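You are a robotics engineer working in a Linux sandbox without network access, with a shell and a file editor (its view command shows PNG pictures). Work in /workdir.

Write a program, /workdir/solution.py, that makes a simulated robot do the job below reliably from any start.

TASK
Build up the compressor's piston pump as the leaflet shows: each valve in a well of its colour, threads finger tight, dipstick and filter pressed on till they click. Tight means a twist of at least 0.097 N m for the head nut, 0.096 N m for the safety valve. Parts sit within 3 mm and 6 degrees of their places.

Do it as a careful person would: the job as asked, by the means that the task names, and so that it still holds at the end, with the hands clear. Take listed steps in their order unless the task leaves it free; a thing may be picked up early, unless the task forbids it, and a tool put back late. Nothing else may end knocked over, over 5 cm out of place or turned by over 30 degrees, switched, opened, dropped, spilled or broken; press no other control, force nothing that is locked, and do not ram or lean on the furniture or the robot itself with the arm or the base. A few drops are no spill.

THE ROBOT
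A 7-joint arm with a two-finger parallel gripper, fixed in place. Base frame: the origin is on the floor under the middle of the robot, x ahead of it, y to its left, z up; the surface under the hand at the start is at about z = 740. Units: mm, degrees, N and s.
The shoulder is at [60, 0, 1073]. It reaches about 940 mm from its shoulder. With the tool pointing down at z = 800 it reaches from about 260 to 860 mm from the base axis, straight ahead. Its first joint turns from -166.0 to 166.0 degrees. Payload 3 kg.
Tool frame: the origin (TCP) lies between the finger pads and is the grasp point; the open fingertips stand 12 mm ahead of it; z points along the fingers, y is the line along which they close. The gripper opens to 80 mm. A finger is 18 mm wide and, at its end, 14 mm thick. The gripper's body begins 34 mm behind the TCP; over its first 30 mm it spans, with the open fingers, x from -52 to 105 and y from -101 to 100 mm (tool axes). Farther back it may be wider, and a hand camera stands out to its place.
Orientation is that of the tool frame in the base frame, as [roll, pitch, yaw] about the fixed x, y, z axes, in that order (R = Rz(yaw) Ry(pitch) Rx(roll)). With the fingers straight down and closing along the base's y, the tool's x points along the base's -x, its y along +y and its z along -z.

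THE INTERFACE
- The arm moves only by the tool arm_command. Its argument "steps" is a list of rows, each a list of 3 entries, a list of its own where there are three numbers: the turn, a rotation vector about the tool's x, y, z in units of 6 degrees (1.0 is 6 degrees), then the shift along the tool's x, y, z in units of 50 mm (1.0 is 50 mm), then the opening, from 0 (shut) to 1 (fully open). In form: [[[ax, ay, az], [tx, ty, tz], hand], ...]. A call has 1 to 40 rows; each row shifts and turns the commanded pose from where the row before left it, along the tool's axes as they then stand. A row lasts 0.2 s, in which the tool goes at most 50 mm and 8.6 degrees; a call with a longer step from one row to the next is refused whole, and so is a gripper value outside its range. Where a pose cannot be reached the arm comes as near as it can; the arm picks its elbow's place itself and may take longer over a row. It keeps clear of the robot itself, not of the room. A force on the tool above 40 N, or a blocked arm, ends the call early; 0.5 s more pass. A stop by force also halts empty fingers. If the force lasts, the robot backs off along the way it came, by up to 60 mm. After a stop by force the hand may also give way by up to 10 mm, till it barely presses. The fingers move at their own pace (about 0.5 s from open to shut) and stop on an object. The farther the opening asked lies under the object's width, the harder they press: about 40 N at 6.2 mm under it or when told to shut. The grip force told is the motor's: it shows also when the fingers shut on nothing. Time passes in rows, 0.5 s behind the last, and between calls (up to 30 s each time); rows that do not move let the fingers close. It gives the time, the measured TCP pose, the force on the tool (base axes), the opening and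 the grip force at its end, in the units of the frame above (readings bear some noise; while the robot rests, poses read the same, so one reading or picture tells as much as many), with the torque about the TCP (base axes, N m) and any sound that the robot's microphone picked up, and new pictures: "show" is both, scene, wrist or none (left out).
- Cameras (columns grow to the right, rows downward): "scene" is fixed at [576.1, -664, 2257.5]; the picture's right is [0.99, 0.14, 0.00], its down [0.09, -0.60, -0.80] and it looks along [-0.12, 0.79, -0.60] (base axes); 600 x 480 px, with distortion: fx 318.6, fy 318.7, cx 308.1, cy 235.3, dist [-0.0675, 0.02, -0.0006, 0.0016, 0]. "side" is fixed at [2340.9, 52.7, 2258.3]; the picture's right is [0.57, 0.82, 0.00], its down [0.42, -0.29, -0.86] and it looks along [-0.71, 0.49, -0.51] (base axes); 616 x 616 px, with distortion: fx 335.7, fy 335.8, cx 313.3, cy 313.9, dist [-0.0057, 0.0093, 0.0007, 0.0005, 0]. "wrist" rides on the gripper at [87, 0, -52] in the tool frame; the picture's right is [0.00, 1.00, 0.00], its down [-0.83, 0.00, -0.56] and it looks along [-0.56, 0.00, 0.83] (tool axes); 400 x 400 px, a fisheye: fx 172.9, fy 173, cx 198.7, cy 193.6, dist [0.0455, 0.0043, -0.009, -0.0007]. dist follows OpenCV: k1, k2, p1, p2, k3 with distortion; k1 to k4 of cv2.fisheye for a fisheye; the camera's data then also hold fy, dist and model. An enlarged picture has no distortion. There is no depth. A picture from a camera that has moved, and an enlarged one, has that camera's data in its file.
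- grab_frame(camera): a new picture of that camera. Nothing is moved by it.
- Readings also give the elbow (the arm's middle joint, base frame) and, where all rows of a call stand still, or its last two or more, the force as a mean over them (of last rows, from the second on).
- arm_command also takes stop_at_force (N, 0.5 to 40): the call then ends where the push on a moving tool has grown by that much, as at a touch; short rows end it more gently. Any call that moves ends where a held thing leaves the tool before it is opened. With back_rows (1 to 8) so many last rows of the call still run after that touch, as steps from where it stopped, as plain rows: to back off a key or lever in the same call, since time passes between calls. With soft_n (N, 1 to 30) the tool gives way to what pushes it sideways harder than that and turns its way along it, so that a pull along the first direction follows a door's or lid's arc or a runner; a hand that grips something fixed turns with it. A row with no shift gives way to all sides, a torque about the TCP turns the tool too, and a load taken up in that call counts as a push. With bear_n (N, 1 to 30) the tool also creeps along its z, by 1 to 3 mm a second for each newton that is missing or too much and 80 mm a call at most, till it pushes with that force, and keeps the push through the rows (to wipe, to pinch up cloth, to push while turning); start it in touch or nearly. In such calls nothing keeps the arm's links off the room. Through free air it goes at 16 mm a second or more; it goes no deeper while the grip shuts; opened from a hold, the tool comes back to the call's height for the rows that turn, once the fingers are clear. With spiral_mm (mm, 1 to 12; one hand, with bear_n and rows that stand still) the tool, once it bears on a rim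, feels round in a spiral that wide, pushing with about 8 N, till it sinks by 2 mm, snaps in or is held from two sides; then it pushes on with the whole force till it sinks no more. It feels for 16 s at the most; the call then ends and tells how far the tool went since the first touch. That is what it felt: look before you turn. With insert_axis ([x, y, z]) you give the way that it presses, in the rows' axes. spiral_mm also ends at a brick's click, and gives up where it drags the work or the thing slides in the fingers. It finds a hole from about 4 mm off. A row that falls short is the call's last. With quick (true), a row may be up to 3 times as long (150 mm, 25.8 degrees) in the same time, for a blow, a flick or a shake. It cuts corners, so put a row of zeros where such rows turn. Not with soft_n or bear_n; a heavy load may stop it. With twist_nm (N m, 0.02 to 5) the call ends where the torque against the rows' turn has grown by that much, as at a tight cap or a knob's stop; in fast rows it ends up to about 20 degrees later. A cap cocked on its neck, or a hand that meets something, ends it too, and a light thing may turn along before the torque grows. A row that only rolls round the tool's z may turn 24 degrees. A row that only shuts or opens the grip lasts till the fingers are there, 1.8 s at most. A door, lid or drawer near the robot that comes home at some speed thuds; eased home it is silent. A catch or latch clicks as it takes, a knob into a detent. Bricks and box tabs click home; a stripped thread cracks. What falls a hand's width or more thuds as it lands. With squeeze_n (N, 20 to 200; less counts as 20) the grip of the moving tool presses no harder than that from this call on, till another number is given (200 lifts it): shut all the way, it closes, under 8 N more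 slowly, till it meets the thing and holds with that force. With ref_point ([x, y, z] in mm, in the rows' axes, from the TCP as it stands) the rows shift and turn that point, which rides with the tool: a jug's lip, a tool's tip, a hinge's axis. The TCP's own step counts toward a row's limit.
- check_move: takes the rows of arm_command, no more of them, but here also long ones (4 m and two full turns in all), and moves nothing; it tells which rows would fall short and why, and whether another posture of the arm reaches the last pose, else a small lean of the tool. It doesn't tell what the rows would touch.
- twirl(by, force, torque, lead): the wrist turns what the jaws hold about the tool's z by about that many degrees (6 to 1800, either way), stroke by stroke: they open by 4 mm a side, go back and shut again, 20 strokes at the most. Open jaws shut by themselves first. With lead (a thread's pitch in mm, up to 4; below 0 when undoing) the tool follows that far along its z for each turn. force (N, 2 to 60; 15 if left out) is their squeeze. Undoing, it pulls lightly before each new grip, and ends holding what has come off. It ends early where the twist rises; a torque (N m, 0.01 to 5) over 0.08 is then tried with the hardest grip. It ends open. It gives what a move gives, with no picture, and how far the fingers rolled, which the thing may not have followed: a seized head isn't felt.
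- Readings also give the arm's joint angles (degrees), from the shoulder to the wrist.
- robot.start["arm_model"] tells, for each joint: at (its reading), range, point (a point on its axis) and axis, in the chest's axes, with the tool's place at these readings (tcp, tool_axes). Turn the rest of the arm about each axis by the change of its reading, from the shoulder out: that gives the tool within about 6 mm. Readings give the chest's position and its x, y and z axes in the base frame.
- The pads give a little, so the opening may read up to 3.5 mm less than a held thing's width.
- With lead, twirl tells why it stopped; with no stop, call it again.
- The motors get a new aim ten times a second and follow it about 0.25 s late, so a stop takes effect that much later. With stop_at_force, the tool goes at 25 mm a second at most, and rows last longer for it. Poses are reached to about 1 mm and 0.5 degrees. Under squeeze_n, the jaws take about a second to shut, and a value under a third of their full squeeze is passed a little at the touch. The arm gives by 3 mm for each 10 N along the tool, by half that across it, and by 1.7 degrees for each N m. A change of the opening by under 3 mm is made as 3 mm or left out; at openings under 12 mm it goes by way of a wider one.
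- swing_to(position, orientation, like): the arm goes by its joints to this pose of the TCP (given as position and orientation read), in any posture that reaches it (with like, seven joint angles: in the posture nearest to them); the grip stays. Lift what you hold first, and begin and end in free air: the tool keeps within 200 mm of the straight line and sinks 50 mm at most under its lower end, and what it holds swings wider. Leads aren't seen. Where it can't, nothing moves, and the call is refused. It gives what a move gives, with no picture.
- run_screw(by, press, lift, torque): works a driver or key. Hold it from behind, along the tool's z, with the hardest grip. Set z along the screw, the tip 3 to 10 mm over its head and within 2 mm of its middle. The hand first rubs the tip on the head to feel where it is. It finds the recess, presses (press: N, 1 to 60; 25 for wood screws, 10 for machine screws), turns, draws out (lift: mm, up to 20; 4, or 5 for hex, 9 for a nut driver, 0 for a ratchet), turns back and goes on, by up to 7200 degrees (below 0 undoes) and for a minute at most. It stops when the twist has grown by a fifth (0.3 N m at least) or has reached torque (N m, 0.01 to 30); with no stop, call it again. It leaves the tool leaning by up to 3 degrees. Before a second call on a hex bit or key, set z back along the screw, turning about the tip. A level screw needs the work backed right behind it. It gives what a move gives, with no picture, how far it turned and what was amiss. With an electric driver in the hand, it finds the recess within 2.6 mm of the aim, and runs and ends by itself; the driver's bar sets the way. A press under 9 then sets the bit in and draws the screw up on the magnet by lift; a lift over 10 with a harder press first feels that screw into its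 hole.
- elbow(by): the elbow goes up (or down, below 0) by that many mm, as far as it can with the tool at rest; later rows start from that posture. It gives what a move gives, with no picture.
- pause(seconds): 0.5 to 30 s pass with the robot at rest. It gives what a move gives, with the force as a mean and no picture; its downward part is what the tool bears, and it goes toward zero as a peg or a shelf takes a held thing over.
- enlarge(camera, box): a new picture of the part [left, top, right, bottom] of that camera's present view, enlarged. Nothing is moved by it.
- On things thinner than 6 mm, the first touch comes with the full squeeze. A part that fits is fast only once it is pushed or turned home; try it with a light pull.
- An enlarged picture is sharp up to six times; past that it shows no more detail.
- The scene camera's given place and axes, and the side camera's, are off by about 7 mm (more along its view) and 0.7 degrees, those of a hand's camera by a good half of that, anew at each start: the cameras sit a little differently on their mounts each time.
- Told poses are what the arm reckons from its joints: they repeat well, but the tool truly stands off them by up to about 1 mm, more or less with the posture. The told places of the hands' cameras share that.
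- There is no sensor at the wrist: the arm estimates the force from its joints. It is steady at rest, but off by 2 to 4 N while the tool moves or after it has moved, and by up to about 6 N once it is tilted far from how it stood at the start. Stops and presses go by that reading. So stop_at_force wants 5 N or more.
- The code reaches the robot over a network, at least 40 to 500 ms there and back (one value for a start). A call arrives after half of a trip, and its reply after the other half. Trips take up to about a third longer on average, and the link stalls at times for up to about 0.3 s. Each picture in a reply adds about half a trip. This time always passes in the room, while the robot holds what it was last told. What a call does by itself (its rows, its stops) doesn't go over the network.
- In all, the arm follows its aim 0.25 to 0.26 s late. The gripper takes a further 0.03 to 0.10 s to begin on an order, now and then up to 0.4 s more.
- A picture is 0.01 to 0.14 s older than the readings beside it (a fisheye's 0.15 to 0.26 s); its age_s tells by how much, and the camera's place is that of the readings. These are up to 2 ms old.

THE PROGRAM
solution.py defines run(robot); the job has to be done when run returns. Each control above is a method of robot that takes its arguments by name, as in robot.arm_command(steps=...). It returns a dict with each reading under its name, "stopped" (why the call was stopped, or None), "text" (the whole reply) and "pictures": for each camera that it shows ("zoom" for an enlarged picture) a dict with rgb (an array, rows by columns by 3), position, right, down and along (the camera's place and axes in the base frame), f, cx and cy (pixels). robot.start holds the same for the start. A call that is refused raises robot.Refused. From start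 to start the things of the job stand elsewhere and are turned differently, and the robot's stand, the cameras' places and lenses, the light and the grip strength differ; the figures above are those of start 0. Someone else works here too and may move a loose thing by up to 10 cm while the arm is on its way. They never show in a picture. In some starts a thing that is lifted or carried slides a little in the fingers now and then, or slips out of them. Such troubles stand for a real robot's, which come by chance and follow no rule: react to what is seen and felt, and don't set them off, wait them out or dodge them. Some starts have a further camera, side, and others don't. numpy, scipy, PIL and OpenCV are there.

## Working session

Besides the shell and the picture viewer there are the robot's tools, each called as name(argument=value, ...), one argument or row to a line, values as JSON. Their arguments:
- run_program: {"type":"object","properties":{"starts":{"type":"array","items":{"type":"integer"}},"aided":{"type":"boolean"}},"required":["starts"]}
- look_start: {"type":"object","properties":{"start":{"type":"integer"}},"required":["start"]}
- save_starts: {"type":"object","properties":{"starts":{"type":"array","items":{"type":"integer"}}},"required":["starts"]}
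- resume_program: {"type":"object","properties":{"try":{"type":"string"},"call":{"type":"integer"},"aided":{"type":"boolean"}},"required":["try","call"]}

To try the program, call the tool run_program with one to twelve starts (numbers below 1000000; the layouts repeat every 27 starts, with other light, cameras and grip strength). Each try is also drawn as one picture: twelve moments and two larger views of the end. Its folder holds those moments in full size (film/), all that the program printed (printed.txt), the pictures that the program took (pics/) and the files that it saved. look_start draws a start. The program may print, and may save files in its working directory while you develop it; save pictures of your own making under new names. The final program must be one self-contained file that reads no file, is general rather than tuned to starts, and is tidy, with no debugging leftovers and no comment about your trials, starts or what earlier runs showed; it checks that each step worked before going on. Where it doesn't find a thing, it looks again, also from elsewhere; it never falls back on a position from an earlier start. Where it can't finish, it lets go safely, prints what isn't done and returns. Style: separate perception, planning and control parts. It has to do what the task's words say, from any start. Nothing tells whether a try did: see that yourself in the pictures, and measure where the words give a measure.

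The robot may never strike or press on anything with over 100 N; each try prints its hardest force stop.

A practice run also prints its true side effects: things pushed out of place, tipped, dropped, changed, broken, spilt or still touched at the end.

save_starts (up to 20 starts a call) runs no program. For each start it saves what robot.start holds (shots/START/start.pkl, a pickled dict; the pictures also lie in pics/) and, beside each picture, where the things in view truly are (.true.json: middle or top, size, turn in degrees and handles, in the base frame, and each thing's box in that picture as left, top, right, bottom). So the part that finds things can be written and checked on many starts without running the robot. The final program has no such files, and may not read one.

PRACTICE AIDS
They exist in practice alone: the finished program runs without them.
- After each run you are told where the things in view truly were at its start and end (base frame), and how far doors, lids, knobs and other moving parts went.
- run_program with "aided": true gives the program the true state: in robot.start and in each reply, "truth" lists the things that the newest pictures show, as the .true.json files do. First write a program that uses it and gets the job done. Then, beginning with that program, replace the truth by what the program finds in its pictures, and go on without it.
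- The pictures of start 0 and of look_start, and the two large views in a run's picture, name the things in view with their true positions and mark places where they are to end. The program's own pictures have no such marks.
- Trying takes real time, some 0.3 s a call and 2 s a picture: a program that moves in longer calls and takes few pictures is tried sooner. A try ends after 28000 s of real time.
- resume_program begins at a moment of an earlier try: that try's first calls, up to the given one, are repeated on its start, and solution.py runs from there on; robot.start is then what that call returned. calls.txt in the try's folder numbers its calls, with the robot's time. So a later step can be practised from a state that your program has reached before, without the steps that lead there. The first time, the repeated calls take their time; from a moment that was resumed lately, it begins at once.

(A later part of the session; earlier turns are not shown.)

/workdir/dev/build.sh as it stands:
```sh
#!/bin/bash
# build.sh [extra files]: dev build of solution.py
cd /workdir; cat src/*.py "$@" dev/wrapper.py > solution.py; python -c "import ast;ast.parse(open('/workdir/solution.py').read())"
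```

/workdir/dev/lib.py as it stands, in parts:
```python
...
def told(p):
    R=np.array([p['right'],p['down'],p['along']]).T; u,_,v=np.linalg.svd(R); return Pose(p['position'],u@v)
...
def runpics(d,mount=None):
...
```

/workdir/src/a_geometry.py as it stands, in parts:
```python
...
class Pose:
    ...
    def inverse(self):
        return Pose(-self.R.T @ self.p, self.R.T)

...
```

```bash
cd /workdir && cat dev/x0.py dev/x2.py dev/wrapper.py dev/lib.py dev/v.py dev/tools.py
```

```text
def setup(robot,pump):
    arm=Arm(robot); eye=Eye(robot,arm)
    b=bearing(arm.pose.p-SHOULDER); g=from_polar([b,560,1080,0,0,0])
    arm.read(robot.swing_to(position=g.p.tolist(),orientation=Rotation.from_matrix(g.R).as_euler('xyz',degrees=True).tolist(),like=[b,10,0,100,0,70,0])); arm.aim=arm.pose; print(arm.reply['joint angles'])
    arm.set_opening(80)
    f=eye.zoom([105,170,295,340]); eye.mount,a=rough_mount(f)
    F=[eye.look(arm.pose@np.array([[x,s*y,z] for x in(-9,9) for y in (40,54) for z in(-6,12)]),4) for s in(1,-1)]
    P=[]; b=bearing(pump.p-SHOULDER)
    for k,rel in enumerate((-50,20,90,160)):
        g=Pose(pump.p+Z*175+heading(b+rel)*35,fingers_down(b+rel))
        arm.travel(g); P.append(eye.look(pump@np.array([[x,y,z] for x in(-70,70) for y in(-30,30) for z in(0,50)]+[[105,0,-55]]))); tag('pump')
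    eye.mount,pump,ag=calibrate(eye.mount,pump,F,P); print('mount',eye.mount.p,'pump',pump.p,pump.yaw,ag)
    tag('cal',mount=(eye.mount.p,eye.mount.R),pump=(pump.p,pump.R))
    return arm,eye,pump
def all_truth(robot):
    T=[]
    for e in TAP.log:
        for o in e.get('reply',{}).get('truth') or []:
            T=[t for t in T if t['name']!=o['name'] or (o['name'] in('head nut','intake valve','delivery valve') and np.linalg.norm(np.subtract(t['centre'],o['centre']))>8)]+[o]
    return T
def P6(p): return np.r_[p.p,turn_vector(p.R)]
def rd(arm,t=''):
    r=arm.reply; print(f'  [{TAP.n}] {t}: p',arm.pose.p,'err',arm.pose.p-arm.aim.p,'F',arm.force,'T',np.array(r['ft_torque']),'op',arm.opening,r['finger_force'],r['stopped'] or '',{k:v for k,v in r.items() if 'sound' in k or 'hear' in k} or '')
class Exp:
    def __init__(s,robot,pump):
        s.robot=robot; s.arm,s.eye,s.pump=setup(robot,pump); s.fixed=[Body(PUMP,s.pump)]
    def truth(s,name,near=None):
        T=[t for t in all_truth(s.robot) if t['name']==name]
        return min(T,key=lambda t:np.linalg.norm(np.subtract(t['centre'][:2],near)) if near is not None else 0)
    def look(s,body,t='',pad=1.,more=()):
        p=s.eye.look(np.vstack([body.pose@(body.shape.skin(100)*pad),*more]),8); tag(t,pose=(body.pose.p,body.pose.R)); return p
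    def pick(s,shape,pose,grasp,width,squeeze,spread=(3,3,1.5,0,0,3),open_=16):
        "grasp: tool pose in part frame"
        a=s.arm; a.opening_aim=min(80,width+open_)
        a.travel((pose@grasp).shifted(Z*50))
        p=s.look(Body(shape,pose),'hover'); pose,ag=locate(Body(shape,pose),[p],spread); print('hover',pose.p,pose.yaw,ag)
        g=pose@grasp; a.move(g.shifted(Z*25),rest=1); st=a.follow([g],step=3,rest=2,stop_at_force=10); rd(a,'down')
        p=s.look(Body(shape,pose),'at'); p2,ag=refine(Body(shape,pose),[p],spread); print('at',p2.p,p2.yaw,ag,'in hand',P6(grasp.inverse().inverse()@p.tool.inverse()@p2))
        a.set_opening(0,squeeze); rd(a,'shut')
        a.move(a.aim.shifted(Z*30),step=10,rest=2); rd(a,'lift')
        return s.inhand(shape,p.tool.inverse()@p2,grasp)
    def inhand(s,shape,held,grasp,spread=(3,.5,3,1,5,1)):
        a=s.arm; p=s.look(Body(shape,a.pose@held),'inhand')
        q,ag=locate(Body(shape,p.tool@held),[p],spread,s.fixed,p.tool); held=p.tool.inverse()@q; tag('fit',pose=(q.p,q.R)); print('held',P6(grasp@held),ag); s.pic=p
        return held
    def align(s,shape,held,grasp,seat,entry,spread=(3,.5,6,1,5,1)):
        a=s.arm; seat=s.pump@seat
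        a.travel((seat@held.inverse()).shifted(Z*(entry+45))); a.move((seat@held.inverse()).shifted(Z*(entry+24)),step=8,rest=2)
        for k,h in enumerate((12,4,None)):
            held=s.inhand(shape,held,grasp,spread if k==0 else np.array(spread)/3); goal=seat@held.inverse(); print('  off',P6(seat.inverse()@s.pic.tool@held)-[0,0,entry,0,0,0])
            if h: a.move(a.aim_for(goal.shifted(Z*(entry+h)),s.pic.tool),step=4,rest=2)
        return held,a.aim_for(goal,s.pic.tool)
    def place(s,shape,held,grasp,seat,entry,stop=0.,force=10,step=1.5,**kw):
        a=s.arm; held,goal=s.align(shape,held,grasp,seat,entry,**kw); seat=s.pump@seat
        for h in (max(stop,entry-3),stop):
            st=a.follow([goal.shifted(Z*h)],step=step,rest=2,stop_at_force=force); rd(a,'insert'); print('   part at',P6(seat.inverse()@a.pose@held))
            if st: break
        return held
    def release(s,shape,seat,width,up=60,spread=(1.5,1.5,4,1,1,1)):
        a=s.arm; a.set_opening(width); rd(a,'open'); a.move(a.aim.shifted(Z*up),step=15,rest=2)
        b=Body(shape,s.pump@seat); p=s.look(b,'done'); q,ag=locate(b,[p],spread,s.fixed); print('done',P6(b.pose.inverse()@q),ag); s.fixed.append(b)
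    def best(s,pose,grasps):
        return min(grasps,key=lambda g:max(abs(to_polar(pose@g)[3]-52),abs(to_polar(s.pump@g)[3]-52)))
    def round_pick(s,name,shape,near,z,az_seat,width,squeeze,period=0,spread=(3,3,1.5,0,0,0),foot=740,**kw):
        t=s.truth(name,near); pose=level(t,foot); b=bearing(pose.p-SHOULDER)
        azs=np.arange(-180,180,5.) if not period else np.arange(0,360,period)+t['yaw']
        def cost(az):
            h=hand_shape(width+16); pts=Pose(pose.p+Z*z,fingers_down(az))@Shape(h.solids+CAMERA_SOLIDS).skin(8)
            return abs(wrap(az-b-40))/20-min(15,min(f.distance(pts).min() for f in s.fixed))
        az=min(azs,key=cost)
        az_seat=min(az_seat,key=lambda a:abs(to_polar(s.pump@G(0,a))[3]-52))
        pose=Pose.level(pose.p,az-az_seat); g=G(z,az_seat)
        return s.pick(shape,pose,g,width,squeeze,spread,**kw),g
def G(z,az,x=0): return Pose([x,0,z],fingers_down(az))
def level(t,z): return Pose.level([*t['centre'][:2],z],t['yaw'])
def upto_head(robot):
    x=Exp(robot,Pose.level([494.4,495.7,852],-45))
    pose=level(x.truth('copper gasket'),754); g=x.best(pose,[G(3,0),G(3,180)])
    held=x.pick(COPPER_GASKET,pose,g,56,20)
    x.place(COPPER_GASKET,held,g,Pose(),49,stop=5,step=3); x.release(COPPER_GASKET,Pose(),64)
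    pose=level(x.truth('valve plate'),740); g=x.best(pose,[G(14,0),G(14,180)])
    held=x.pick(VALVE_PLATE,pose,g,56,40)
    x.place(VALVE_PLATE,held,g,Pose([0,0,1.5]),47.5,stop=0,step=3); x.release(VALVE_PLATE,Pose([0,0,1.5]),64)
    for name,near,(wx,wy) in (('intake valve',(664,322),WELLS[0]),('intake valve',(763,190),WELLS[1]),('delivery valve',(483,334),WELLS[2]),('delivery valve',(624,569),WELLS[3])):
        print('---',name); az=57*np.sign(wx*wy)
        held,g=x.round_pick(name,VALVE,near,7.5+12,(az,az+180),17,40)
        seat=Pose([wx,wy,5.5])
        x.place(VALVE,held,g,seat,6,stop=-2,step=1,force=8,spread=(3,.5,6,1,5,0)); x.release(VALVE,seat,21,spread=(1.5,1.5,4,0,0,0))
    print('--- mint')
    pose=level(x.truth('head gasket'),754); g=x.best(pose,[G(3,0),G(3,180)])
    held=x.pick(HEAD_GASKET,pose,g,56,20); seat=Pose([0,0,11.5])
    x.place(HEAD_GASKET,held,g,seat,37.5,stop=1,step=3); x.release(HEAD_GASKET,seat,64)
    print('--- head')
    pose=level(x.truth('cylinder head'),740); g=x.best(pose,[G(26,0),G(26,180)])
    held=x.pick(HEAD,pose,g,56,60); seat=Pose([0,0,13])
    x.place(HEAD,held,g,seat,36,stop=-1,step=3); x.release(HEAD,seat,64)
    return x
def run(robot):
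    x=upto_head(robot); a=x.arm; b=bearing(x.pump.p-SHOULDER)
    for rel in (-45,45,135,0):
        a.travel(Pose(x.pump.p+Z*(150 if rel else 110)+heading(b+rel)*(20 if rel else -30),fingers_down(b+rel))); x.look(x.fixed[-1],'headview')
    print('--- nut')
    held,g=x.round_pick('head nut',NUT,(435,303),13.5,(120,300),13,40,period=60,spread=(3,3,1.5,0,0,8))
    seat=Pose([56,-19,39])
    x.place(NUT,held,g,seat,10,stop=3,step=.6,force=6,spread=(3,.5,6,1,5,1))
    x.look(Body(NUT,a.pose@held),'nut on',2)
    for k in range(3):
        r=robot.twirl(by=1800 if k else 360,lead=1.25,torque=0.15); a.read(r); a.aim=a.pose; a.opening_aim=a.opening; print(TAP.n,r['text'])
        x.look(Body(NUT,x.pump@seat.shifted(Z*4)),'nut twirled',2)
        print([t for t in TAP.last_truth if t['name']=='head nut' and t['centre'][2]>800])


# ---------------- development wrapper (not part of the final program) ----------------
import pickle as _pickle, time as _time, traceback as _tb
np.set_printoptions(precision=2,suppress=True,linewidth=200)
class _Tap:
    def __init__(s, robot):
        s._r=robot; s.start=robot.start; s.Refused=robot.Refused; s.log=[]; s.n=0; s.truth={}; s.pics=[]; s.notes=[]
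        s.log.append(dict(name='start',args={},reply=s._strip(robot.start)))
    def _strip(s,r):
        if r.get('truth') is not None: s.last_truth=r['truth']
        r=dict(r); r['pictures']={c:{k:v for k,v in p.items() if k!='rgb'} for c,p in r.get('pictures',{}).items()}; return r
    def __getattr__(s,name):
        f=getattr(s._r,name)
        def call(**kw):
            s.n+=1
            try: r=f(**kw)
            except s.Refused as e:
                s.log.append(dict(name=name,args=kw,refused=str(e))); raise
            s.log.append(dict(name=name,args=kw,reply=s._strip(r))); return r
        return call
_zoom=Eye.zoom
def _tapped_zoom(self,box):
    p=_zoom(self,box); p.n=TAP.n
    TAP.log[-1]['pic']=dict(tool=(p.tool.p,p.tool.R),mount=(self.mount.p,self.mount.R),opening=self.arm.opening); return p
Eye.zoom=_tapped_zoom
def tag(_t,**kw): TAP.log[-1].setdefault("tags",[]).append((_t,kw))
_run=run
TAP=None
def run(robot):
    global TAP
    TAP=_Tap(robot); t=_time.process_time()
    try: _run(TAP)
    finally:
        _pickle.dump(TAP.log,open('log.pkl','wb')); print('cpu %.0f s, %d calls'%(_time.process_time()-t,TAP.n))
"offline helpers: the program's code plus old logs as Pictures"
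import sys,glob,pickle
sys.path.insert(0,'/workdir/dev')
import tools
from tools import loadrun,mont,R_of
import numpy as np
np.set_printoptions(precision=2,suppress=True,linewidth=200)
for f in sorted(glob.glob('/workdir/src/*.py')): exec(compile(open(f).read(),f,'exec'))
_th=np.arctan2(.5626,.8267)
NOM=Pose([86.45,0,-52.7],np.array([[0,1,0],[-np.cos(_th),0,-np.sin(_th)],[-np.sin(_th),0,np.cos(_th)]]).T)
def told(p):
    R=np.array([p['right'],p['down'],p['along']]).T; u,_,v=np.linalg.svd(R); return Pose(p['position'],u@v)
def old(p,mount=NOM,opening=None,nom=NOM):
    q=Picture(p,told(p)@nom.inverse(),mount,p.get('opening',80) if opening is None else opening); q.tag=p.get('tag'); return q
def show(pic,bodies=(),k=2,others=(),col=(255,0,255)):
    im=cv2.resize(pic.rgb,None,fx=k,fy=k,interpolation=cv2.INTER_CUBIC)
    for b in bodies:
        s=Sight(pic,b,[o for o in list(bodies)+list(others) if o is not b])
        for u,v in pic.project(b.pose@s.edges[:,:3]):
            cv2.circle(im,(int(round((u+.5)*k-.5)),int(round((v+.5)*k-.5))),1,col,-1)
    return im
def rect(pic,pose,w,h,res):
    xs=(np.arange(int(w/res))+.5)*res-w/2; ys=h/2-(np.arange(int(h/res))+.5)*res
    a,b=np.meshgrid(xs,ys); uv=pic.project(pose@np.stack([a,b,0*a],-1)).astype(np.float32)
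    return cv2.remap(pic.rgb,uv[...,0],uv[...,1],cv2.INTER_CUBIC)
def fitshape(build,x0,pose,pics,spread=(9,9,0,0,0,0),others=(),fixed=(),reaches=(1.5,1,.7,.5,.5,.4),sag=.4):
    "build(**params)->Shape; fits params, pose and a small shift of each picture"
    names=[k for k in x0 if k not in fixed]; x={k:v+(0 if k in fixed else .00137*(i+1)**1.3) for i,(k,v) in enumerate(x0.items())}; free=np.flatnonzero(spread)
    sags=np.zeros((len(pics),3)); nf=len(free); nn=len(names)
    for reach in reaches:
        sh=build(**x); J=[];E=[]
        for n,p in enumerate(pics):
            ps=pose.shifted(sags[n])
            eye=ps.inverse()@p.camera.p; all_=sh.edges_from(eye); mask=p.shows(ps@all_[:,:3],[Body(sh,ps),*others])
            S=Sight(p,Body(sh,ps),others); pl=p.camera.inverse()@ps
            if len(S.edges)<5: continue
            S.search(pl,reach); e=S.errors(pl); cols=np.zeros((len(e),nf+nn+sags.size))
            for c,i in enumerate(free): cols[:,c]=(S.errors(pl.nudged(np.eye(6)[i]*1e-3))-e)/1e-3
            for i in range(3): cols[:,nf+nn+3*n+i]=(S.errors(p.camera.inverse()@ps.shifted(np.eye(3)[i]*1e-3))-e)/1e-3
            for c,k in enumerate(names):
                for h in(1e-5,-1e-5):
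                    ed=build(**{**x,k:x[k]+h}).edges_from(eye)
                    if len(ed)==len(mask): break
                S.edges=ed[mask]; cols[:,nf+c]=(S.errors(pl)-e)/h
            J.append(cols); E.append(e)
        J=np.vstack(J);E=np.concatenate(E); d=np.zeros(J.shape[1])
        pr=np.r_[np.full(nf+nn,.5),np.full(sags.size,9/sag**2)]; cur=np.r_[np.zeros(nf+nn),sags.ravel()]
        for _ in range(8):
            w=1/(1+((E+J@d)/max(.6,reach))**2); H=(J.T*w)@J+np.diag(pr); d=-np.linalg.solve(H,(J.T*w)@E+pr*cur)
        st=np.zeros(6); st[free]=d[:nf]; pose=pose.nudged(st); sags+=d[nf+nn:].reshape(-1,3)
        for k,v in zip(names,d[nf:]): x[k]+=v
    sd=np.sqrt(np.diag(np.linalg.inv(H)))[nf:]
    print('pose',pose.p,round(pose.yaw,2),'med',round(float(np.median(abs(E))),2),'sag',abs(sags).max(0),'\n   ',' '.join(f'{k}={x[k]:.2f}({s:.2f})' for k,s in zip(names,sd)))
    return build(**x),[pose.shifted(s) for s in sags]
def runpics(d,mount=None):
    "the run's enlarged pictures as Pictures, with tags"
    log=loadrun(d if '/' in d else glob.glob(f'/workdir/runs/{d}*')[0]); out=[]
    for n,e in enumerate(log):
        if 'pic' in e:
            q=Picture(e['reply']['pictures']['zoom'],Pose(*e['pic']['tool']),mount or Pose(*e['pic']['mount']),min(e['pic']['opening'],79.9))
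            q.tags=dict(e.get('tags',[])); q.n=n; q.truth=e['reply'].get('truth'); q.file=e['reply']['pictures']['zoom']['file']; out.append(q)
    return out,log
"v.py run [from to] : montage of a run's enlarged pictures"
from lib import *
P,log=runpics(sys.argv[1]); a=int(sys.argv[2]) if len(sys.argv)>2 else 0; b=int(sys.argv[3]) if len(sys.argv)>3 else 9999
P=[p for p in P if a<=p.n<=b]; n=len(P); cols=2 if n<=4 else 3 if n<=6 else 4 if n<=12 else 6 if n<=30 else 8
mont([p.rgb for p in P],cols,'/workdir/view/a.png',[f'{p.n} {" ".join(p.tags)}' for p in P],size=min(500,1600//cols))
import sys,json,pickle,numpy as np,cv2
sys.path.insert(0,'/workdir/dev')
from base0 import *
from mont import mont
from PIL import Image
def loadpic(path):
    d=json.load(open(path[:-4]+'.json')); d={k:(np.array(v) if isinstance(v,list) else v) for k,v in d.items()}; d['rgb']=np.array(Image.open(path).convert('RGB')); return d
def rectify(pic,c,yaw,w,h,res):
    xs=(np.arange(int(w/res))+.5)*res-w/2; ys=h/2-(np.arange(int(h/res))+.5)*res
    X,Y=np.meshgrid(xs,ys); P=np.stack([X.ravel(),Y.ravel(),0*X.ravel()],-1)@Rz(yaw).T+c
    uv=project(pic,P).astype(np.float32).reshape(X.shape+(2,))
    return cv2.remap(pic['rgb'],uv[...,0],uv[...,1],cv2.INTER_CUBIC)
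def grid(im,res,step=10):
    im=im.copy(); h,w=im.shape[:2]
    for k in range(-50,51):
        x=int(round(w/2+k*step/res-.5)); y=int(round(h/2+k*step/res-.5))
        col=(255,255,0) if k%5==0 else (0,255,255)
        if 0<=x<w: im[::4,x]=col
        if 0<=y<h: im[y,::4]=col
    return im
import glob,os
def loadrun(d):
    "log entries with rgb put back"
    log=pickle.load(open(d+'/log.pkl','rb'))
    nums=sorted({int(os.path.basename(f).split('_')[0]) for f in glob.glob(d+'/pics/*.png')})
    es=[e for e in log if 'reply' in e and e['reply'].get('pictures')]
    if len(nums)!=len(es): print('mismatch',len(nums),len(es))
    for k,e in zip(nums,es):
        for c,p in e['reply']['pictures'].items():
            f=f'{d}/pics/{k:03d}_{c}.png'; p['file']=f
            if os.path.exists(f): p['rgb']=np.array(Image.open(f).convert('RGB'))
    return log
```

```bash
cd /workdir && dev/build.sh dev/x0.py dev/x2.py && echo ok
```

```text
ok
```

run_program(
  starts=[2],
  aided=true,
)

```text
start 2: the program crashed; ended at 273 s after 156 calls; force stops 0; side effects: none; picture: runs/015_start2/film.png
truly, at the start (base frame, mm): copper gasket middle [223.0, 575.0, 755.0], turned -38.0 degrees; valve plate middle [371.0, 737.0, 745.0], turned -170.0 degrees; delivery valve middle [483.0, 334.0, 747.0], turned 142.0 degrees; intake valve middle [664.0, 322.0, 747.0], turned -16.0 degrees; intake valve middle [763.0, 190.0, 747.0], turned -151.0 degrees; head gasket middle [282.0, 650.0, 755.0], turned -38.0 degrees; cylinder head middle [793.0, 337.0, 767.0], turned 30.0 degrees; pleated element middle [679.0, 162.0, 751.0], turned 74.0 degrees; pump dipstick middle [403.0, 412.0, 750.0], turned -58.0 degrees; safety valve middle [149.0, 754.0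, 793.0], turned -52.0 degrees; filter base middle [706.0, 425.0, 749.0], turned 143.0 degrees; filter cover middle [501.0, 216.0, 754.0], turned 163.0 degrees
truly, at the end (base frame, mm): copper gasket middle [495.0, 495.0, 853.0], turned -45.0 degrees; valve plate middle [495.0, 496.0, 859.0], turned -45.0 degrees; delivery valve middle [500.0, 472.0, 864.0], turned 140.0 degrees; intake valve middle [518.0, 491.0, 864.0], turned -75.0 degrees; intake valve middle [490.0, 519.0, 864.0], turned -132.0 degrees; head gasket middle [495.0, 496.0, 864.0], turned -45.0 degrees; cylinder head middle [793.0, 337.0, 767.0], turned 30.0 degrees; pleated element middle [679.0, 162.0, 751.0], turned 74.0 degrees; head nut middle [562.0, 155.0, 745.0], turned -84.0 degrees; head nut middle [435.0, 303.0, 745.0], turned 20.0 degrees; pump dipstick middle [403.0, 412.0, 750.0], turned -58.0 degrees; filter base middle [706.0, 425.0, 749.0], turned 143.0 degrees; filter cover middle [501.0, 216.0, 754.0], turned 163.0 degrees
282.1  650.56 754.47] -38.52307377954867 0.9971590909090909
  [137] down: p [282.5 650.  757.3] err [ 0.4  -0.56 -0.17] F [ 1.1 -0.2  3.9] T [ 0.1  -0.16  0.19] op 71.7 0.1  
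at [282.04 650.4  754.  ] -38.53261590563493 0.9488636363636362 in hand [-0.49 -0.21 -0.21 -0.26  0.25 -0.05]
  [139] shut: p [282.2 650.3 757.1] err [ 0.1  -0.26 -0.37] F [ 0.5 -0.9  1.6] T [-0.02 -0.14  0.28] op 55.0 16.7  
  [140] lift: p [282.  650.4 786.7] err [-0.1  -0.16 -0.77] F [-0.2  0.   1.5] T [ 0.16 -0.08  0.11] op 55.0 16.7  
held [-0.53  0.04 -0.01 -0.04  0.23 -0.05] 0.8934911242603549
held [-0.63  0.1  -0.09 -0.2   0.24 -0.  ] 0.8224852071005917
  off [-0.14  0.04 24.    0.17 -0.02 -0.01]
held [-0.56  0.08 -0.06 -0.16  0.2  -0.01] 0.8372781065088757
  off [-0.21  0.05 12.14  0.22 -0.06 -0.03]
held [-0.63  0.02 -0.07 -0.06  0.19 -0.02] 0.8727810650887574
  off [ 0.85 -0.1   4.39 -0.11 -0.29 -0.02]
  [149] insert: p [494.6 495.7 901.1] err [ 0.04 -0.03  0.61] F [-0.5  0.4  0.4] T [ 0.02 -0.15  0.14] op 55.0 16.9  
   part at [-0.55 -0.   34.52 -0.36  0.19 -0.05]
  [150] insert: p [494.6 495.5 875.7] err [0. 0. 0.] F [0.  0.9 1.1] T [-0.16 -0.19  0.13] op 55.0 16.5 stopped in row 12: the force on the tool changed by as much as was asked; the commanded pose now lies on the row's line, as far along as the tool got 
   part at [-0.41 -0.13  9.12 -0.16  0.19 -0.05]
  [151] open: p [494.6 495.5 875.7] err [0. 0. 0.] F [0.  1.  0.9] T [-0.17 -0.18  0.14] op 64.2 0.0  
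done [ 0.21 -0.2   1.3  -0.09 -0.39 -0.18] 0.8163934426229508
--- head
hover [792.19 337.64 739.55] 29.999744816116404 0.8793650793650793
cpu 8 s, 156 calls
Traceback (most recent call last):
  File "solution.py", line 806, in run
    try: _run(TAP)
         ~~~~^^^^^
  File "solution.py", line 762, in run
    x=upto_head(robot); a=x.arm; b=bearing(x.pump.p-SHOULDER)
  File "solution.py", line 758, in upto_head
    held=x.pick(HEAD,pose,g,56,60); seat=Pose([0,0,13])
  File "solution.py", line 700, in pick
    g=pose@grasp; a.move(g.shifted(Z*25),rest=1); st=a.follow([g],step=3,rest=2,stop_at_force=10); rd(a,'down')
                  ~~~~~~^^^^^^^^^^^^^^^^^^^^^^^^
  File "solution.py", line 614, in move
    raise Trouble(f"the arm stopped: {stopped}")
<run_path>.Trouble: the arm stopped: it fell short
```

```bash
cd /workdir && cat runs/015_start2/printed.txt | cut -c1-220 | head -150; cd dev && python v.py 015 40 130
```

```text
[84.1, 1.9, 13.7, 114.8, -0.4, 63.6, 0.4]
mount [ 83.5   -3.32 -46.09] pump [494.55 495.76 852.01] -45.06646218021709 [0.97 0.95 0.94 0.93 0.69 0.67]
hover [222.29 575.24 754.44] -38.554681365329536 0.997093023255814
  [17] down: p [221.5 575.7 757.5] err [-0.79  0.46  0.06] F [1.5 0.7 0.6] T [ 0.05 -0.04  0.22] op 72.0 0.1  
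at [222.38 575.16 754.45] -38.56150772984177 0.9709302325581395 in hand [ 0.99  0.02 -0.2  -0.3  -0.11 -0.14]
  [19] shut: p [221.5 575.7 757.6] err [-0.79  0.46  0.16] F [1.7 0.9 0.5] T [ 0.02 -0.04  0.22] op 55.7 16.6  
  [20] lift: p [222.1 575.5 788.2] err [-0.19  0.26  0.76] F [-0.4  0.9 -0.7] T [-0.07 -0.2   0.03] op 55.7 16.7  
held [ 0.9   0.01 -0.46 -0.27  0.01 -0.13] 0.938953488372093
held [ 0.89  0.01 -0.46 -0.21 -0.05 -0.18] 0.877906976744186
  off [ 0.42 -0.01 23.57  0.06  0.32  0.15]
held [ 0.9  -0.01 -0.43 -0.21 -0.08 -0.19] 0.8713450292397661
  off [-0.45 -0.14 11.61  0.25 -0.18 -0.38]
held [ 0.89  0.06 -0.43 -0.29 -0.02 -0.12] 0.8746355685131196
  off [ 0.49  0.73  3.97 -0.48  0.13  0.2 ]
  [29] insert: p [493.5 496.3 901.5] err [ 0.36  0.02 -0.81] F [1.3 1.  0.2] T [-0.06 -0.08  0.23] op 55.7 16.8  
   part at [-0.23 -0.28 46.06  0.11 -0.11  0.15]
  [30] insert: p [493.6 496.6 864.2] err [0.46 0.32 2.89] F [ 0.  -1.1  6.1] T [-0.26 -0.02  0.21] op 55.7 16.6  
   part at [-0.37 -0.    8.76 -0.09 -0.02  0.25]
  [31] open: p [493.5 496.6 864.1] err [0. 0. 0.] F [0.9 0.5 0. ] T [-0.15 -0.2   0.2 ] op 63.7 0.0  
done [-0.16 -0.26 -0.12  0.08  0.25  0.09] 0.8831615120274913
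hover [370.85 737.22 740.19] -169.76481270829137 0.972972972972973
  [37] down: p [370.  736.7 754.2] err [-0.85 -0.52  0.01] F [-0.8  1.   1.2] T [-0.11 -0.26  0.14] op 71.7 0.0  
at [370.82 737.14 740.26] -169.76498321527214 0.8761261261261262 in hand [-1.28  0.23  0.04  0.4   0.04  0.36]
  [39] shut: p [369.9 736.6 754.1] err [-0.95 -0.62 -0.09] F [-0.4  1.5  0.9] T [-0.05 -0.16  0.14] op 55.8 27.9  
  [40] lift: p [370.3 737.4 783.6] err [-0.55  0.18 -0.59] F [-0.4  1.7 -4.4] T [-0.09 -0.24  0.24] op 55.8 28.3  
held [-1.31  0.02  0.04  0.09 -0.05  0.06] 0.8648648648648649
held [-1.36  0.02 -0.02  0.08 -0.01  0.03] 0.7612612612612613
  off [-0.3   0.17 22.76 -0.07  0.38 -0.  ]
held [-1.35  0.01 -0.03  0.11 -0.01  0.04] 0.7725225225225225
  off [ 0.15 -0.3  11.28  0.24 -0.05  0.02]
held [-1.39  0.01 -0.05  0.08 -0.01  0.04] 0.7702702702702703
  off [ 0.23 -0.05  4.28  0.21 -0.04  0.04]
  [49] insert: p [494.8 495.1 912.5] err [-0.76 -0.01 -1.16] F [ 0.7  1.9 -3.5] T [-0.24 -0.07  0.26] op 55.8 27.9  
   part at [-0.67 -0.38 44.94 -0.32 -0.31  0.01]
  [50] insert: p [494.8 494.2 867.7] err [0. 0. 0.] F [-1.1 -0.4 -2. ] T [ 0.11 -0.17  0.16] op 55.8 27.8 stopped in row 17: the force on the tool changed by as much as was asked; the commanded pose now lies on the row's
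   part at [-0.13 -1.04  0.15 -0.42  0.09  0.01]
  [51] open: p [494.9 494.2 867.7] err [0.1 0.  0. ] F [-1.4  0.4  0.9] T [ 0.   -0.23  0.29] op 63.8 0.0  
done [-0.26 -0.91  0.09  0.01  0.2  -0.02] 0.729946524064171
--- intake valve
hover [664.01 323.1  741.1 ] 13.000000000000002 0.9261744966442954
  [57] down: p [664.5 323.4 760.3] err [ 0.49  0.3  -0.3 ] F [-1.2  1.6  1.8] T [-0.3  -0.31  0.32] op 33.0 0.1  
at [664.14 322.88 740.95] 13.000000000000004 0.8581081081081081 in hand [ 0.03 -0.6   0.2  -0.06 -0.26 -0.15]
  [59] shut: p [664.5 323.5 760.5] err [ 0.49  0.4  -0.1 ] F [-1.4  1.9  2.1] T [-0.16 -0.24  0.21] op 15.5 27.7  
  [60] lift: p [663.9 323.1 790.4] err [-0.11 -0.   -0.2 ] F [1.2 1.9 0.7] T [ 0.   -0.13  0.03] op 15.4 28.1  
held [-0.36 -0.42  0.42  1.31 -0.59  0.13] 0.9056603773584907
held [-0.15 -0.11  0.1   1.23 -0.65  0.13] 0.8867924528301887
  off [-0.02  0.85 23.68  0.02  0.11  0.19]
held [-0.16 -0.22  0.13  1.06 -0.62  0.14] 0.8878504672897196
  off [ 0.09 -0.01 11.81 -0.13  0.15 -0.32]
held [-0.32 -0.43  0.3   0.89 -0.55  0.14] 0.9047619047619048
  off [-0.1  -0.11  4.39 -0.33  0.18  0.21]
  [69] insert: p [518.3 490.3 879.7] err [ 0.48  0.19 -0.  ] F [0.7 1.2 0.9] T [-0.22 -0.1   0.16] op 15.4 27.6  
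   part at [ 0.29 -0.32  3.01 -0.14 -0.48 -0.29]
  [70] insert: p [518.6 490.3 877. ] err [0.78 0.19 2.3 ] F [-0.4 -0.1  4.6] T [-0.29 -0.04  0.2 ] op 15.5 28.1  
   part at [ 0.49 -0.06  0.3   0.   -0.45 -0.29]
  [71] open: p [518.6 490.3 877. ] err [0. 0. 0.] F [1.  1.5 0.8] T [-0.16 -0.01  0.2 ] op 21.4 0.1  
done [-0.52  0.02 -0.54  0.    0.   -0.  ] 0.9859154929577465
--- intake valve
hover [762.41 191.05 741.07] -68.00000000000001 0.9463087248322147
  [77] down: p [764.3 192.4 760. ] err [ 1.89  1.35 -0.57] F [0.5 0.4 1.6] T [-0.16 -0.09  0.1 ] op 33.4 0.2  
at [762.54 190.75 740.98] -68.00000000000001 0.8523489932885906 in hand [ 1.32 -2.15  0.52  0.03 -0.13 -0.23]
  [79] shut: p [764.3 192.4 760.1] err [0. 0. 0.] F [0.3 0.4 1.7] T [-0.15 -0.1   0.1 ] op 15.7 27.7  
  [80] lift: p [764.1 192.5 790.2] err [-0.2  0.1  0.1] F [ 1.5  1.8 -0.4] T [-0.03 -0.15  0.1 ] op 15.7 28.0  
held [ 1.34 -2.21  0.88  1.    0.81  0.44] 0.908256880733945
held [ 1.16 -2.03 -0.12  0.73  1.05  0.45] 0.8898305084745762
  off [-0.72 -0.37 22.83 -0.16  0.35  0.12]
held [ 1.08 -2.01 -0.18  0.65  1.2   0.45] 0.8632478632478633
  off [-0.17  0.58 12.18 -0.12  0.06  0.14]
held [ 1.13 -2.11 -0.12  0.47  1.25  0.44] 0.8461538461538461
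  off [ 0.41 -0.17  4.96 -0.28  0.11 -0.36]
  [89] insert: p [488.9 521.6 879.3] err [-1.1   0.31  0.19] F [-0.9  1.4  2.7] T [-0.1  -0.35  0.06] op 15.7 28.3  
   part at [-0.82 -0.47  2.21  0.17  0.23  0.12]
  [90] insert: p [489.2 521.5 877.4] err [-0.8   0.21  3.29] F [-2.1 -0.7  8.3] T [-0.04 -0.27  0.01] op 15.7 28.2  
   part at [-0.56 -0.34  0.31  0.12  0.31  0.11]
  [91] open: p [489.2 521.5 877.4] err [0. 0. 0.] F [-0.7  1.4  2.5] T [-0.04 -0.34  0.02] op 20.6 0.1  
done [-0.96 -0.27 -0.2   0.    0.   -0.  ] 0.971830985915493
--- delivery valve
hover [482.6  334.74 741.09] -43.0 0.9328859060402686
  [97] down: p [483.  333.8 761. ] err [ 0.4  -0.94  0.41] F [0.4 0.3 0.4] T [-0.08 -0.31  0.2 ] op 32.6 0.0  
at [482.92 334.33 741.21] -43.0 0.87248322147651 in hand [-0.46  0.46 -0.42  0.12  0.24 -0.04]
  [99] shut: p [483.  333.8 761.1] err [ 0.4  -0.94  0.51] F [0.4 0.4 0.6] T [-0.09 -0.35  0.2 ] op 15.7 28.5  
  [100] lift: p [483.1 333.8 791.3] err [ 0.5  -0.94  0.71] F [ 0.6  1.8 -0.9] T [-0.22 -0.13 -0.08] op 15.7 27.8  
held [-0.56  0.66 -0.3   1.05  1.23 -0.11] 0.8899082568807339
held [-0.5   0.62 -0.27  1.01  1.08 -0.1 ] 0.8636363636363636
  off [-0.26 -0.67 24.11 -0.07 -0.46  0.17]
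held [-0.28  0.43 -0.06  1.09  0.95 -0.1 ] 0.8703703703703703
  off [ 0.61 -0.4  12.12 -0.2  -0.15 -0.3 ]
held [-0.37  0.39 -0.14  0.75  0.98 -0.11] 0.853211009174312
  off [ 0.33  0.62  4.18 -0.07  0.09  0.19]
  [109] insert: p [500.  473.1 883. ] err [0.4  0.04 3.08] F [-0.4 -1.1  6.8] T [-0.21 -0.03  0.22] op 15.7 28.5  
   part at [-0.16  0.51  5.85  0.04  0.05  0.16]
  [110] insert: p [499.9 473.  882.7] err [0. 0. 0.] F [0.4 0.3 0.7] T [-0.02 -0.14 -0.01] op 15.7 28.2 stopped in row 5: the force on the tool changed by as much as was asked; the commanded pose now lies on the row's li
   part at [-0.17  0.32  5.55 -0.09  0.08  0.16]
  [111] open: p [500.  473.  882.7] err [0.1 0.  0. ] F [0.6 0.6 0.4] T [-0.02 -0.14 -0.01] op 20.6 0.1  
done [-0.35 -0.46 -0.36  0.    0.   -0.  ] 0.9577464788732393
--- delivery valve
hover [623.8  570.23 741.31] 27.999999999999996 0.9731543624161075
  [117] down: p [622.5 568.4 761. ] err [-1.3  -1.83  0.19] F [-1.   1.   1.1] T [-0.13 -0.26  0.24] op 32.6 0.1  
at [623.74 570.07 741.28] 27.999999999999986 0.9060402684563759 in hand [ 2.25  0.88 -0.34  0.15  0.03 -0.06]
  [119] shut: p [622.6 568.4 760.9] err [-1.2  -1.83  0.09] F [-1.1  0.9  1.1] T [-0.14 -0.28  0.24] op 15.7 28.5  
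  [120] lift: p [624.1 569.4 790.7] err [ 0.3  -0.83 -0.11] F [ 1.1 -1.6 -0.6] T [ 0.28 -0.19  0.29] op 15.7 27.9  
held [ 1.14  2.08 -0.21  1.87 -0.13  0.52] 0.8018018018018018
held [ 1.03  2.04 -0.17  1.64  0.09  0.51] 0.8411214953271028
  off [-0.74 -0.05 23.14 -0.04  0.36  0.04]
held [0.73 1.59 0.13 1.31 0.48 0.5 ] 0.8365384615384617
  off [-0.65 -0.55 12.37 -0.2   0.27 -0.47]
held [0.69 1.6  0.12 1.27 0.45 0.5 ] 0.8037383177570093
  off [-0.14  0.11  3.96 -0.24  0.24  0.05]
  [129] insert: p [471.3 500.7 883.6] err [0.42 0.49 2.83] F [-2.2 -1.   6.8] T [-0.17 -0.14  0.17] op 15.7 28.2  
   part at [ 1.06  0.7   6.7  -0.   -0.39  0.08]
  [130] insert: p [470.9 500.5 877.5] err [0. 0. 0.] F [0.1 0.8 2.5] T [ 0.07 -0.15  0.22] op 15.7 28.2 stopped in row 6: the force on the tool changed by as much as was asked; the commanded pose now lies on the row's li
   part at [ 0.9   0.24  0.6  -0.08 -0.33  0.08]
  [131] open: p [470.9 500.6 877.5] err [0.  0.1 0. ] F [0.3 0.6 1.9] T [ 0.05 -0.15  0.22] op 20.6 0.1  
done [ 0.51  0.4  -0.11  0.    0.   -0.  ] 1.0
--- mint
hover [282.1  650.56 754.47] -38.52307377954867 0.9971590909090909
  [137] down: p [282.5 650.  757.3] err [ 0.4  -0.56 -0.17] F [ 1.1 -0.2  3.9] T [ 0.1  -0.16  0.19] op 71.7 0.1  
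at [282.04 650.4  754.  ] -38.53261590563493 0.9488636363636362 in hand [-0.49 -0.21 -0.21 -0.26  0.25 -0.05]
  [139] shut: p [282.2 650.3 757.1] err [ 0.1  -0.26 -0.37] F [ 0.5 -0.9  1.6] T [-0.02 -0.14  0.28] op 55.0 16.7  
  [140] lift: p [282.  650.4 786.7] err [-0.1  -0.16 -0.77] F [-0.2  0.   1.5] T [ 0.16 -0.08  0.11] op 55.0 16.7  
held [-0.53  0.04 -0.01 -0.04  0.23 -0.05] 0.8934911242603549
held [-0.63  0.1  -0.09 -0.2   0.24 -0.  ] 0.8224852071005917
  off [-0.14  0.04 24.    0.17 -0.02 -0.01]
held [-0.56  0.08 -0.06 -0.16  0.2  -0.01] 0.8372781065088757
  off [-0.21  0.05 12.14  0.22 -0.06 -0.03]
held [-0.63  0.02 -0.07 -0.06  0.19 -0.02] 0.8727810650887574
  off [ 0.85 -0.1   4.39 -0.11 -0.29 -0.02]
  [149] insert: p [494.6 495.7 901.1] err [ 0.04 -0.03  0.61] F [-0.5  0.4  0.4] T [ 0.02 -0.15  0.14] op 55.0 16.9  
   part at [-0.55 -0.   34.52 -0.36  0.19 -0.05]
  [150] insert: p [494.6 495.5 875.7] err [0. 0. 0.] F [0.  0.9 1.1] T [-0.16 -0.19  0.13] op 55.0 16.5 stopped in row 12: the force on the tool changed by as much as was asked; the commanded pose now lies on the row's l
   part at [-0.41 -0.13  9.12 -0.16  0.19 -0.05]
  [151] open: p [494.6 495.5 875.7] err [0. 0. 0.] F [0.  1.  0.9] T [-0.17 -0.18  0.14] op 64.2 0.0  
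done [ 0.21 -0.2   1.3  -0.09 -0.39 -0.18] 0.8163934426229508
--- head
hover [792.19 337.64 739.55] 29.999744816116404 0.8793650793650793
cpu 8 s, 156 calls
Traceback (most recent call last):
  File "solution.py", line 806, in run
    try: _run(TAP)
         ~~~~^^^^^
  File "solution.py", line 762, in run
    x=upto_head(robot); a=x.arm; b=bearing(x.pump.p-SHOULDER)
  File "solution.py", line 758, in upto_head
    held=x.pick(HEAD,pose,g,56,60); seat=Pose([0,0,13])
  File "solution.py", line 700, in pick
    g=pose@grasp; a.move(g.shifted(Z*25),rest=1); st=a.follow([g],step=3,rest=2,stop_at_force=10); rd(a,'down')
```

View /workdir/view/a.png

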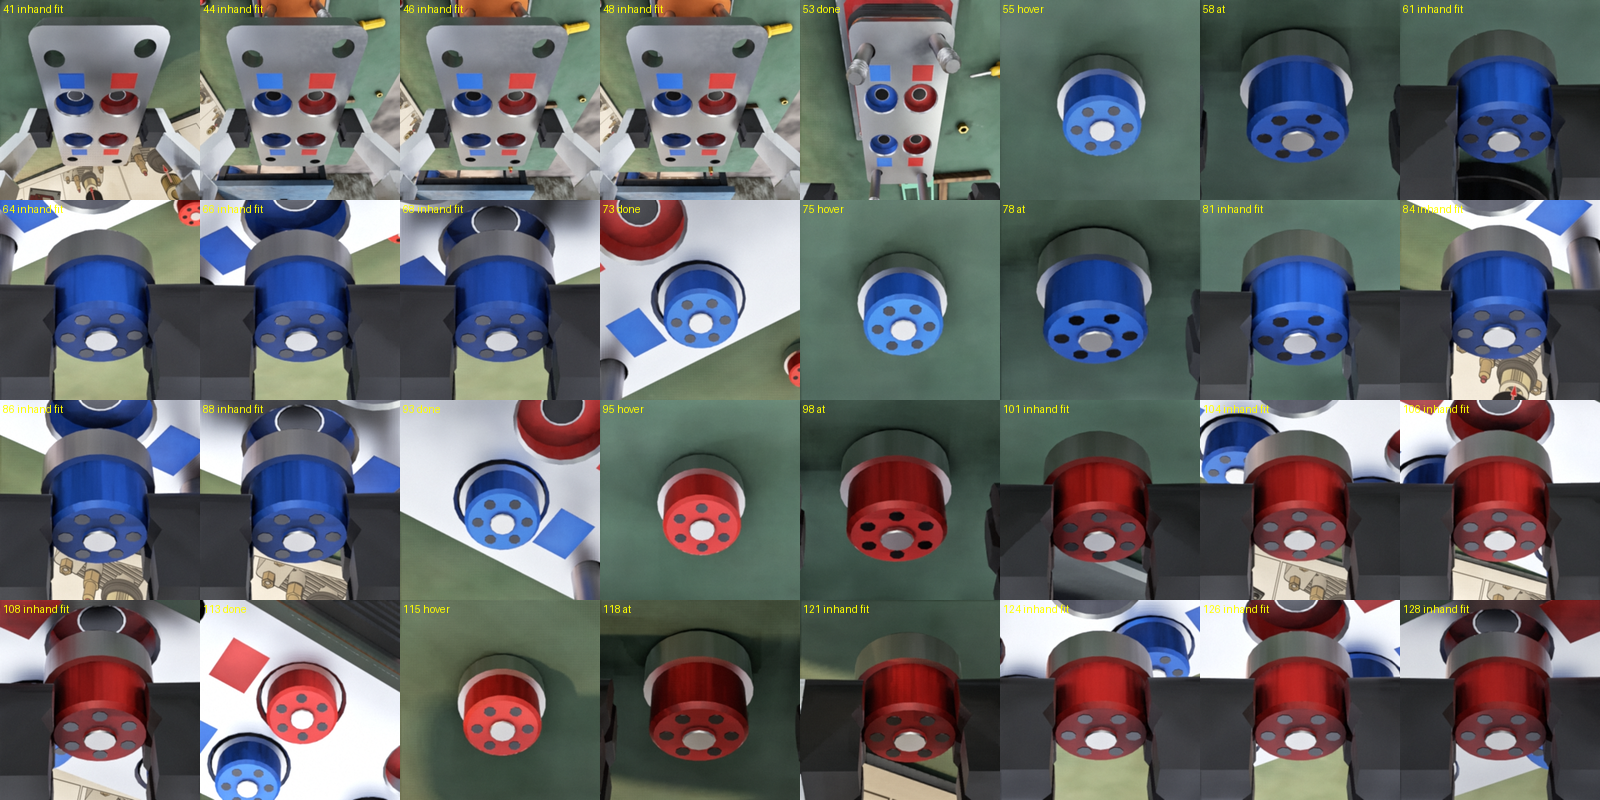

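```bash
cd /workdir && ls shots/0 shots/0/pics && python - <<'E'
import pickle,json,glob,numpy as np
for s in range(40):
    T={}
    for f in glob.glob(f'shots/{s}/pics/*.true.json'):
        d=json.load(open(f)); d=d if isinstance(d,list) else d.get('things',d)
        for t in d: T[(t['name'],round(t['centre'][0]/5),round(t['centre'][1]/5))]=t
    out=[]
    for t in T.values():
        c=np.array(t['centre']); r=np.hypot(c[0]-60,c[1]); b=np.degrees(np.arctan2(c[1],c[0]-60))
        if (r>775 or r<300) and t['name'] not in('leaflet','gasket rest','drilled block'): out.append(f"{t['name']} r{r:.0f}"+(f" rel{(t['yaw']-b+90)%180-90:.0f}" if t['name'] in('copper gasket','head gasket','valve plate','cylinder head') else ''))
    print(s,len(T),'; '.join(out))
E
```

```text
shots/0:
pics
start.pkl

shots/0/pics:
000_scene.json
000_scene.png
000_scene.true.json
000_side.json
000_side.png
000_side.true.json
000_wrist.json
000_wrist.png
000_wrist.true.json
0 13 valve plate r782 rel-41
1 15 intake valve r831
2 12 valve plate r800 rel-57; cylinder head r807 rel5
3 16 intake valve r817; head nut r788
4 13 cylinder head r778 rel-62; head nut r843; pump dipstick r792; safety valve r802
5 15 
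6 16 cylinder head r793 rel32; pleated element r784; pump dipstick r824; safety valve r820
7 16 
8 14 
9 13 
10 14 safety valve r824
11 12 cylinder head r783 rel22; pump dipstick r801
12 16 head nut r785
13 12 valve plate r809 rel85; pleated element r810; head nut r797
14 15 valve plate r872 rel-46; delivery valve r239; intake valve r235
15 10 
16 16 intake valve r807; cylinder head r819 rel-63
17 16 delivery valve r783
18 16 
19 16 cylinder head r793 rel-48
20 16 
21 16 
22 14 
23 14 
24 16 intake valve r778; pleated element r878; filter base r813; filter cover r868
25 16 valve plate r788 rel-6; delivery valve r801; safety valve r826
26 13 
27 16 valve plate r782 rel-41
28 14 
29 16 valve plate r800 rel-57; delivery valve r802; cylinder head r807 rel5
30 16 intake valve r817
31 16 cylinder head r778 rel-62; head nut r843; pump dipstick r792; safety valve r802
32 16 delivery valve r822
33 16 cylinder head r793 rel32; pleated element r784; pump dipstick r824; safety valve r820
34 14 
35 16 
36 14 
37 16 safety valve r824
38 13 cylinder head r783 rel22; pump dipstick r801
39 16 head nut r784
```

```bash
cd /workdir && tail -8 runs/015_start2/calls.txt | cut -c1-200 && cat > dev/mkstate.py <<'E'
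"mkstate.py RUN: embeds calibration of a run in dev/state.py"
from lib import *
import pickle
P,log=runpics(sys.argv[1])
cal=[dict(e['tags'])['cal'] for e in log if 'cal' in dict(e.get('tags',[]))][0]
lens=log[0]['reply']['pictures']['wrist']
tm=[p.tool.inverse()@told(log[p.n]['reply']['pictures']['zoom']) for p in P[15:17]]
T=[]
for e in log:
    for o in e.get('reply',{}).get('truth') or []:
        T=[t for t in T if t['name']!=o['name'] or (o['name'] in('head nut','intake valve','delivery valve') and np.linalg.norm(np.subtract(t['centre'],o['centre']))>8)]+[o]
S=dict(cal=cal,lens={k:lens[k] for k in('f','cx','cy','dist')},tm=(tm[0].p,tm[0].R),truth=T)
def L(o):
    if isinstance(o,dict): return {k:L(v) for k,v in o.items()}
    if isinstance(o,(list,tuple)): return [L(v) for v in o]
    return o.tolist() if hasattr(o,'tolist') else o
open('/workdir/dev/state.py','w').write('STATE='+repr(L(S))+'\n')
for t in T:
    if t['centre'][2]<800: print(t['name'],np.round(t['centre']),t['yaw'])
E
cd dev && python mkstate.py 015
```

```text
149 256.8 s arm_command
150 259.8 s arm_command
151 261.3 s arm_command
152 263.2 s arm_command
153 263.4 s enlarge
154 271.1 s arm_command
155 271.3 s enlarge
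156 272.7 s arm_command
head nut [435. 303. 745.] 20.0
intake valve [664. 323. 748.] -16.0
intake valve [664. 322. 778.] -16.0
intake valve [763. 190. 748.] -151.0
intake valve [763. 190. 778.] -151.0
delivery valve [483. 334. 748.] 142.0
delivery valve [483. 334. 778.] 142.0
delivery valve [623. 570. 748.] -125.0
delivery valve [624. 571. 777.] -125.0
drilled block [173. 773. 760.] -52.0
head nut [209. 469. 745.] 46.0
gasket rest [257. 619. 747.] -38.0
head nut [357. 497. 745.] 113.0
cylinder head [793. 337. 767.] 30.0
pleated element [679. 162. 751.] 74.0
pump dipstick [403. 412. 750.] -58.0
safety valve [149. 754. 793.] -52.0
filter base [706. 425. 749.] 143.0
filter cover [501. 216. 754.] 163.0
```

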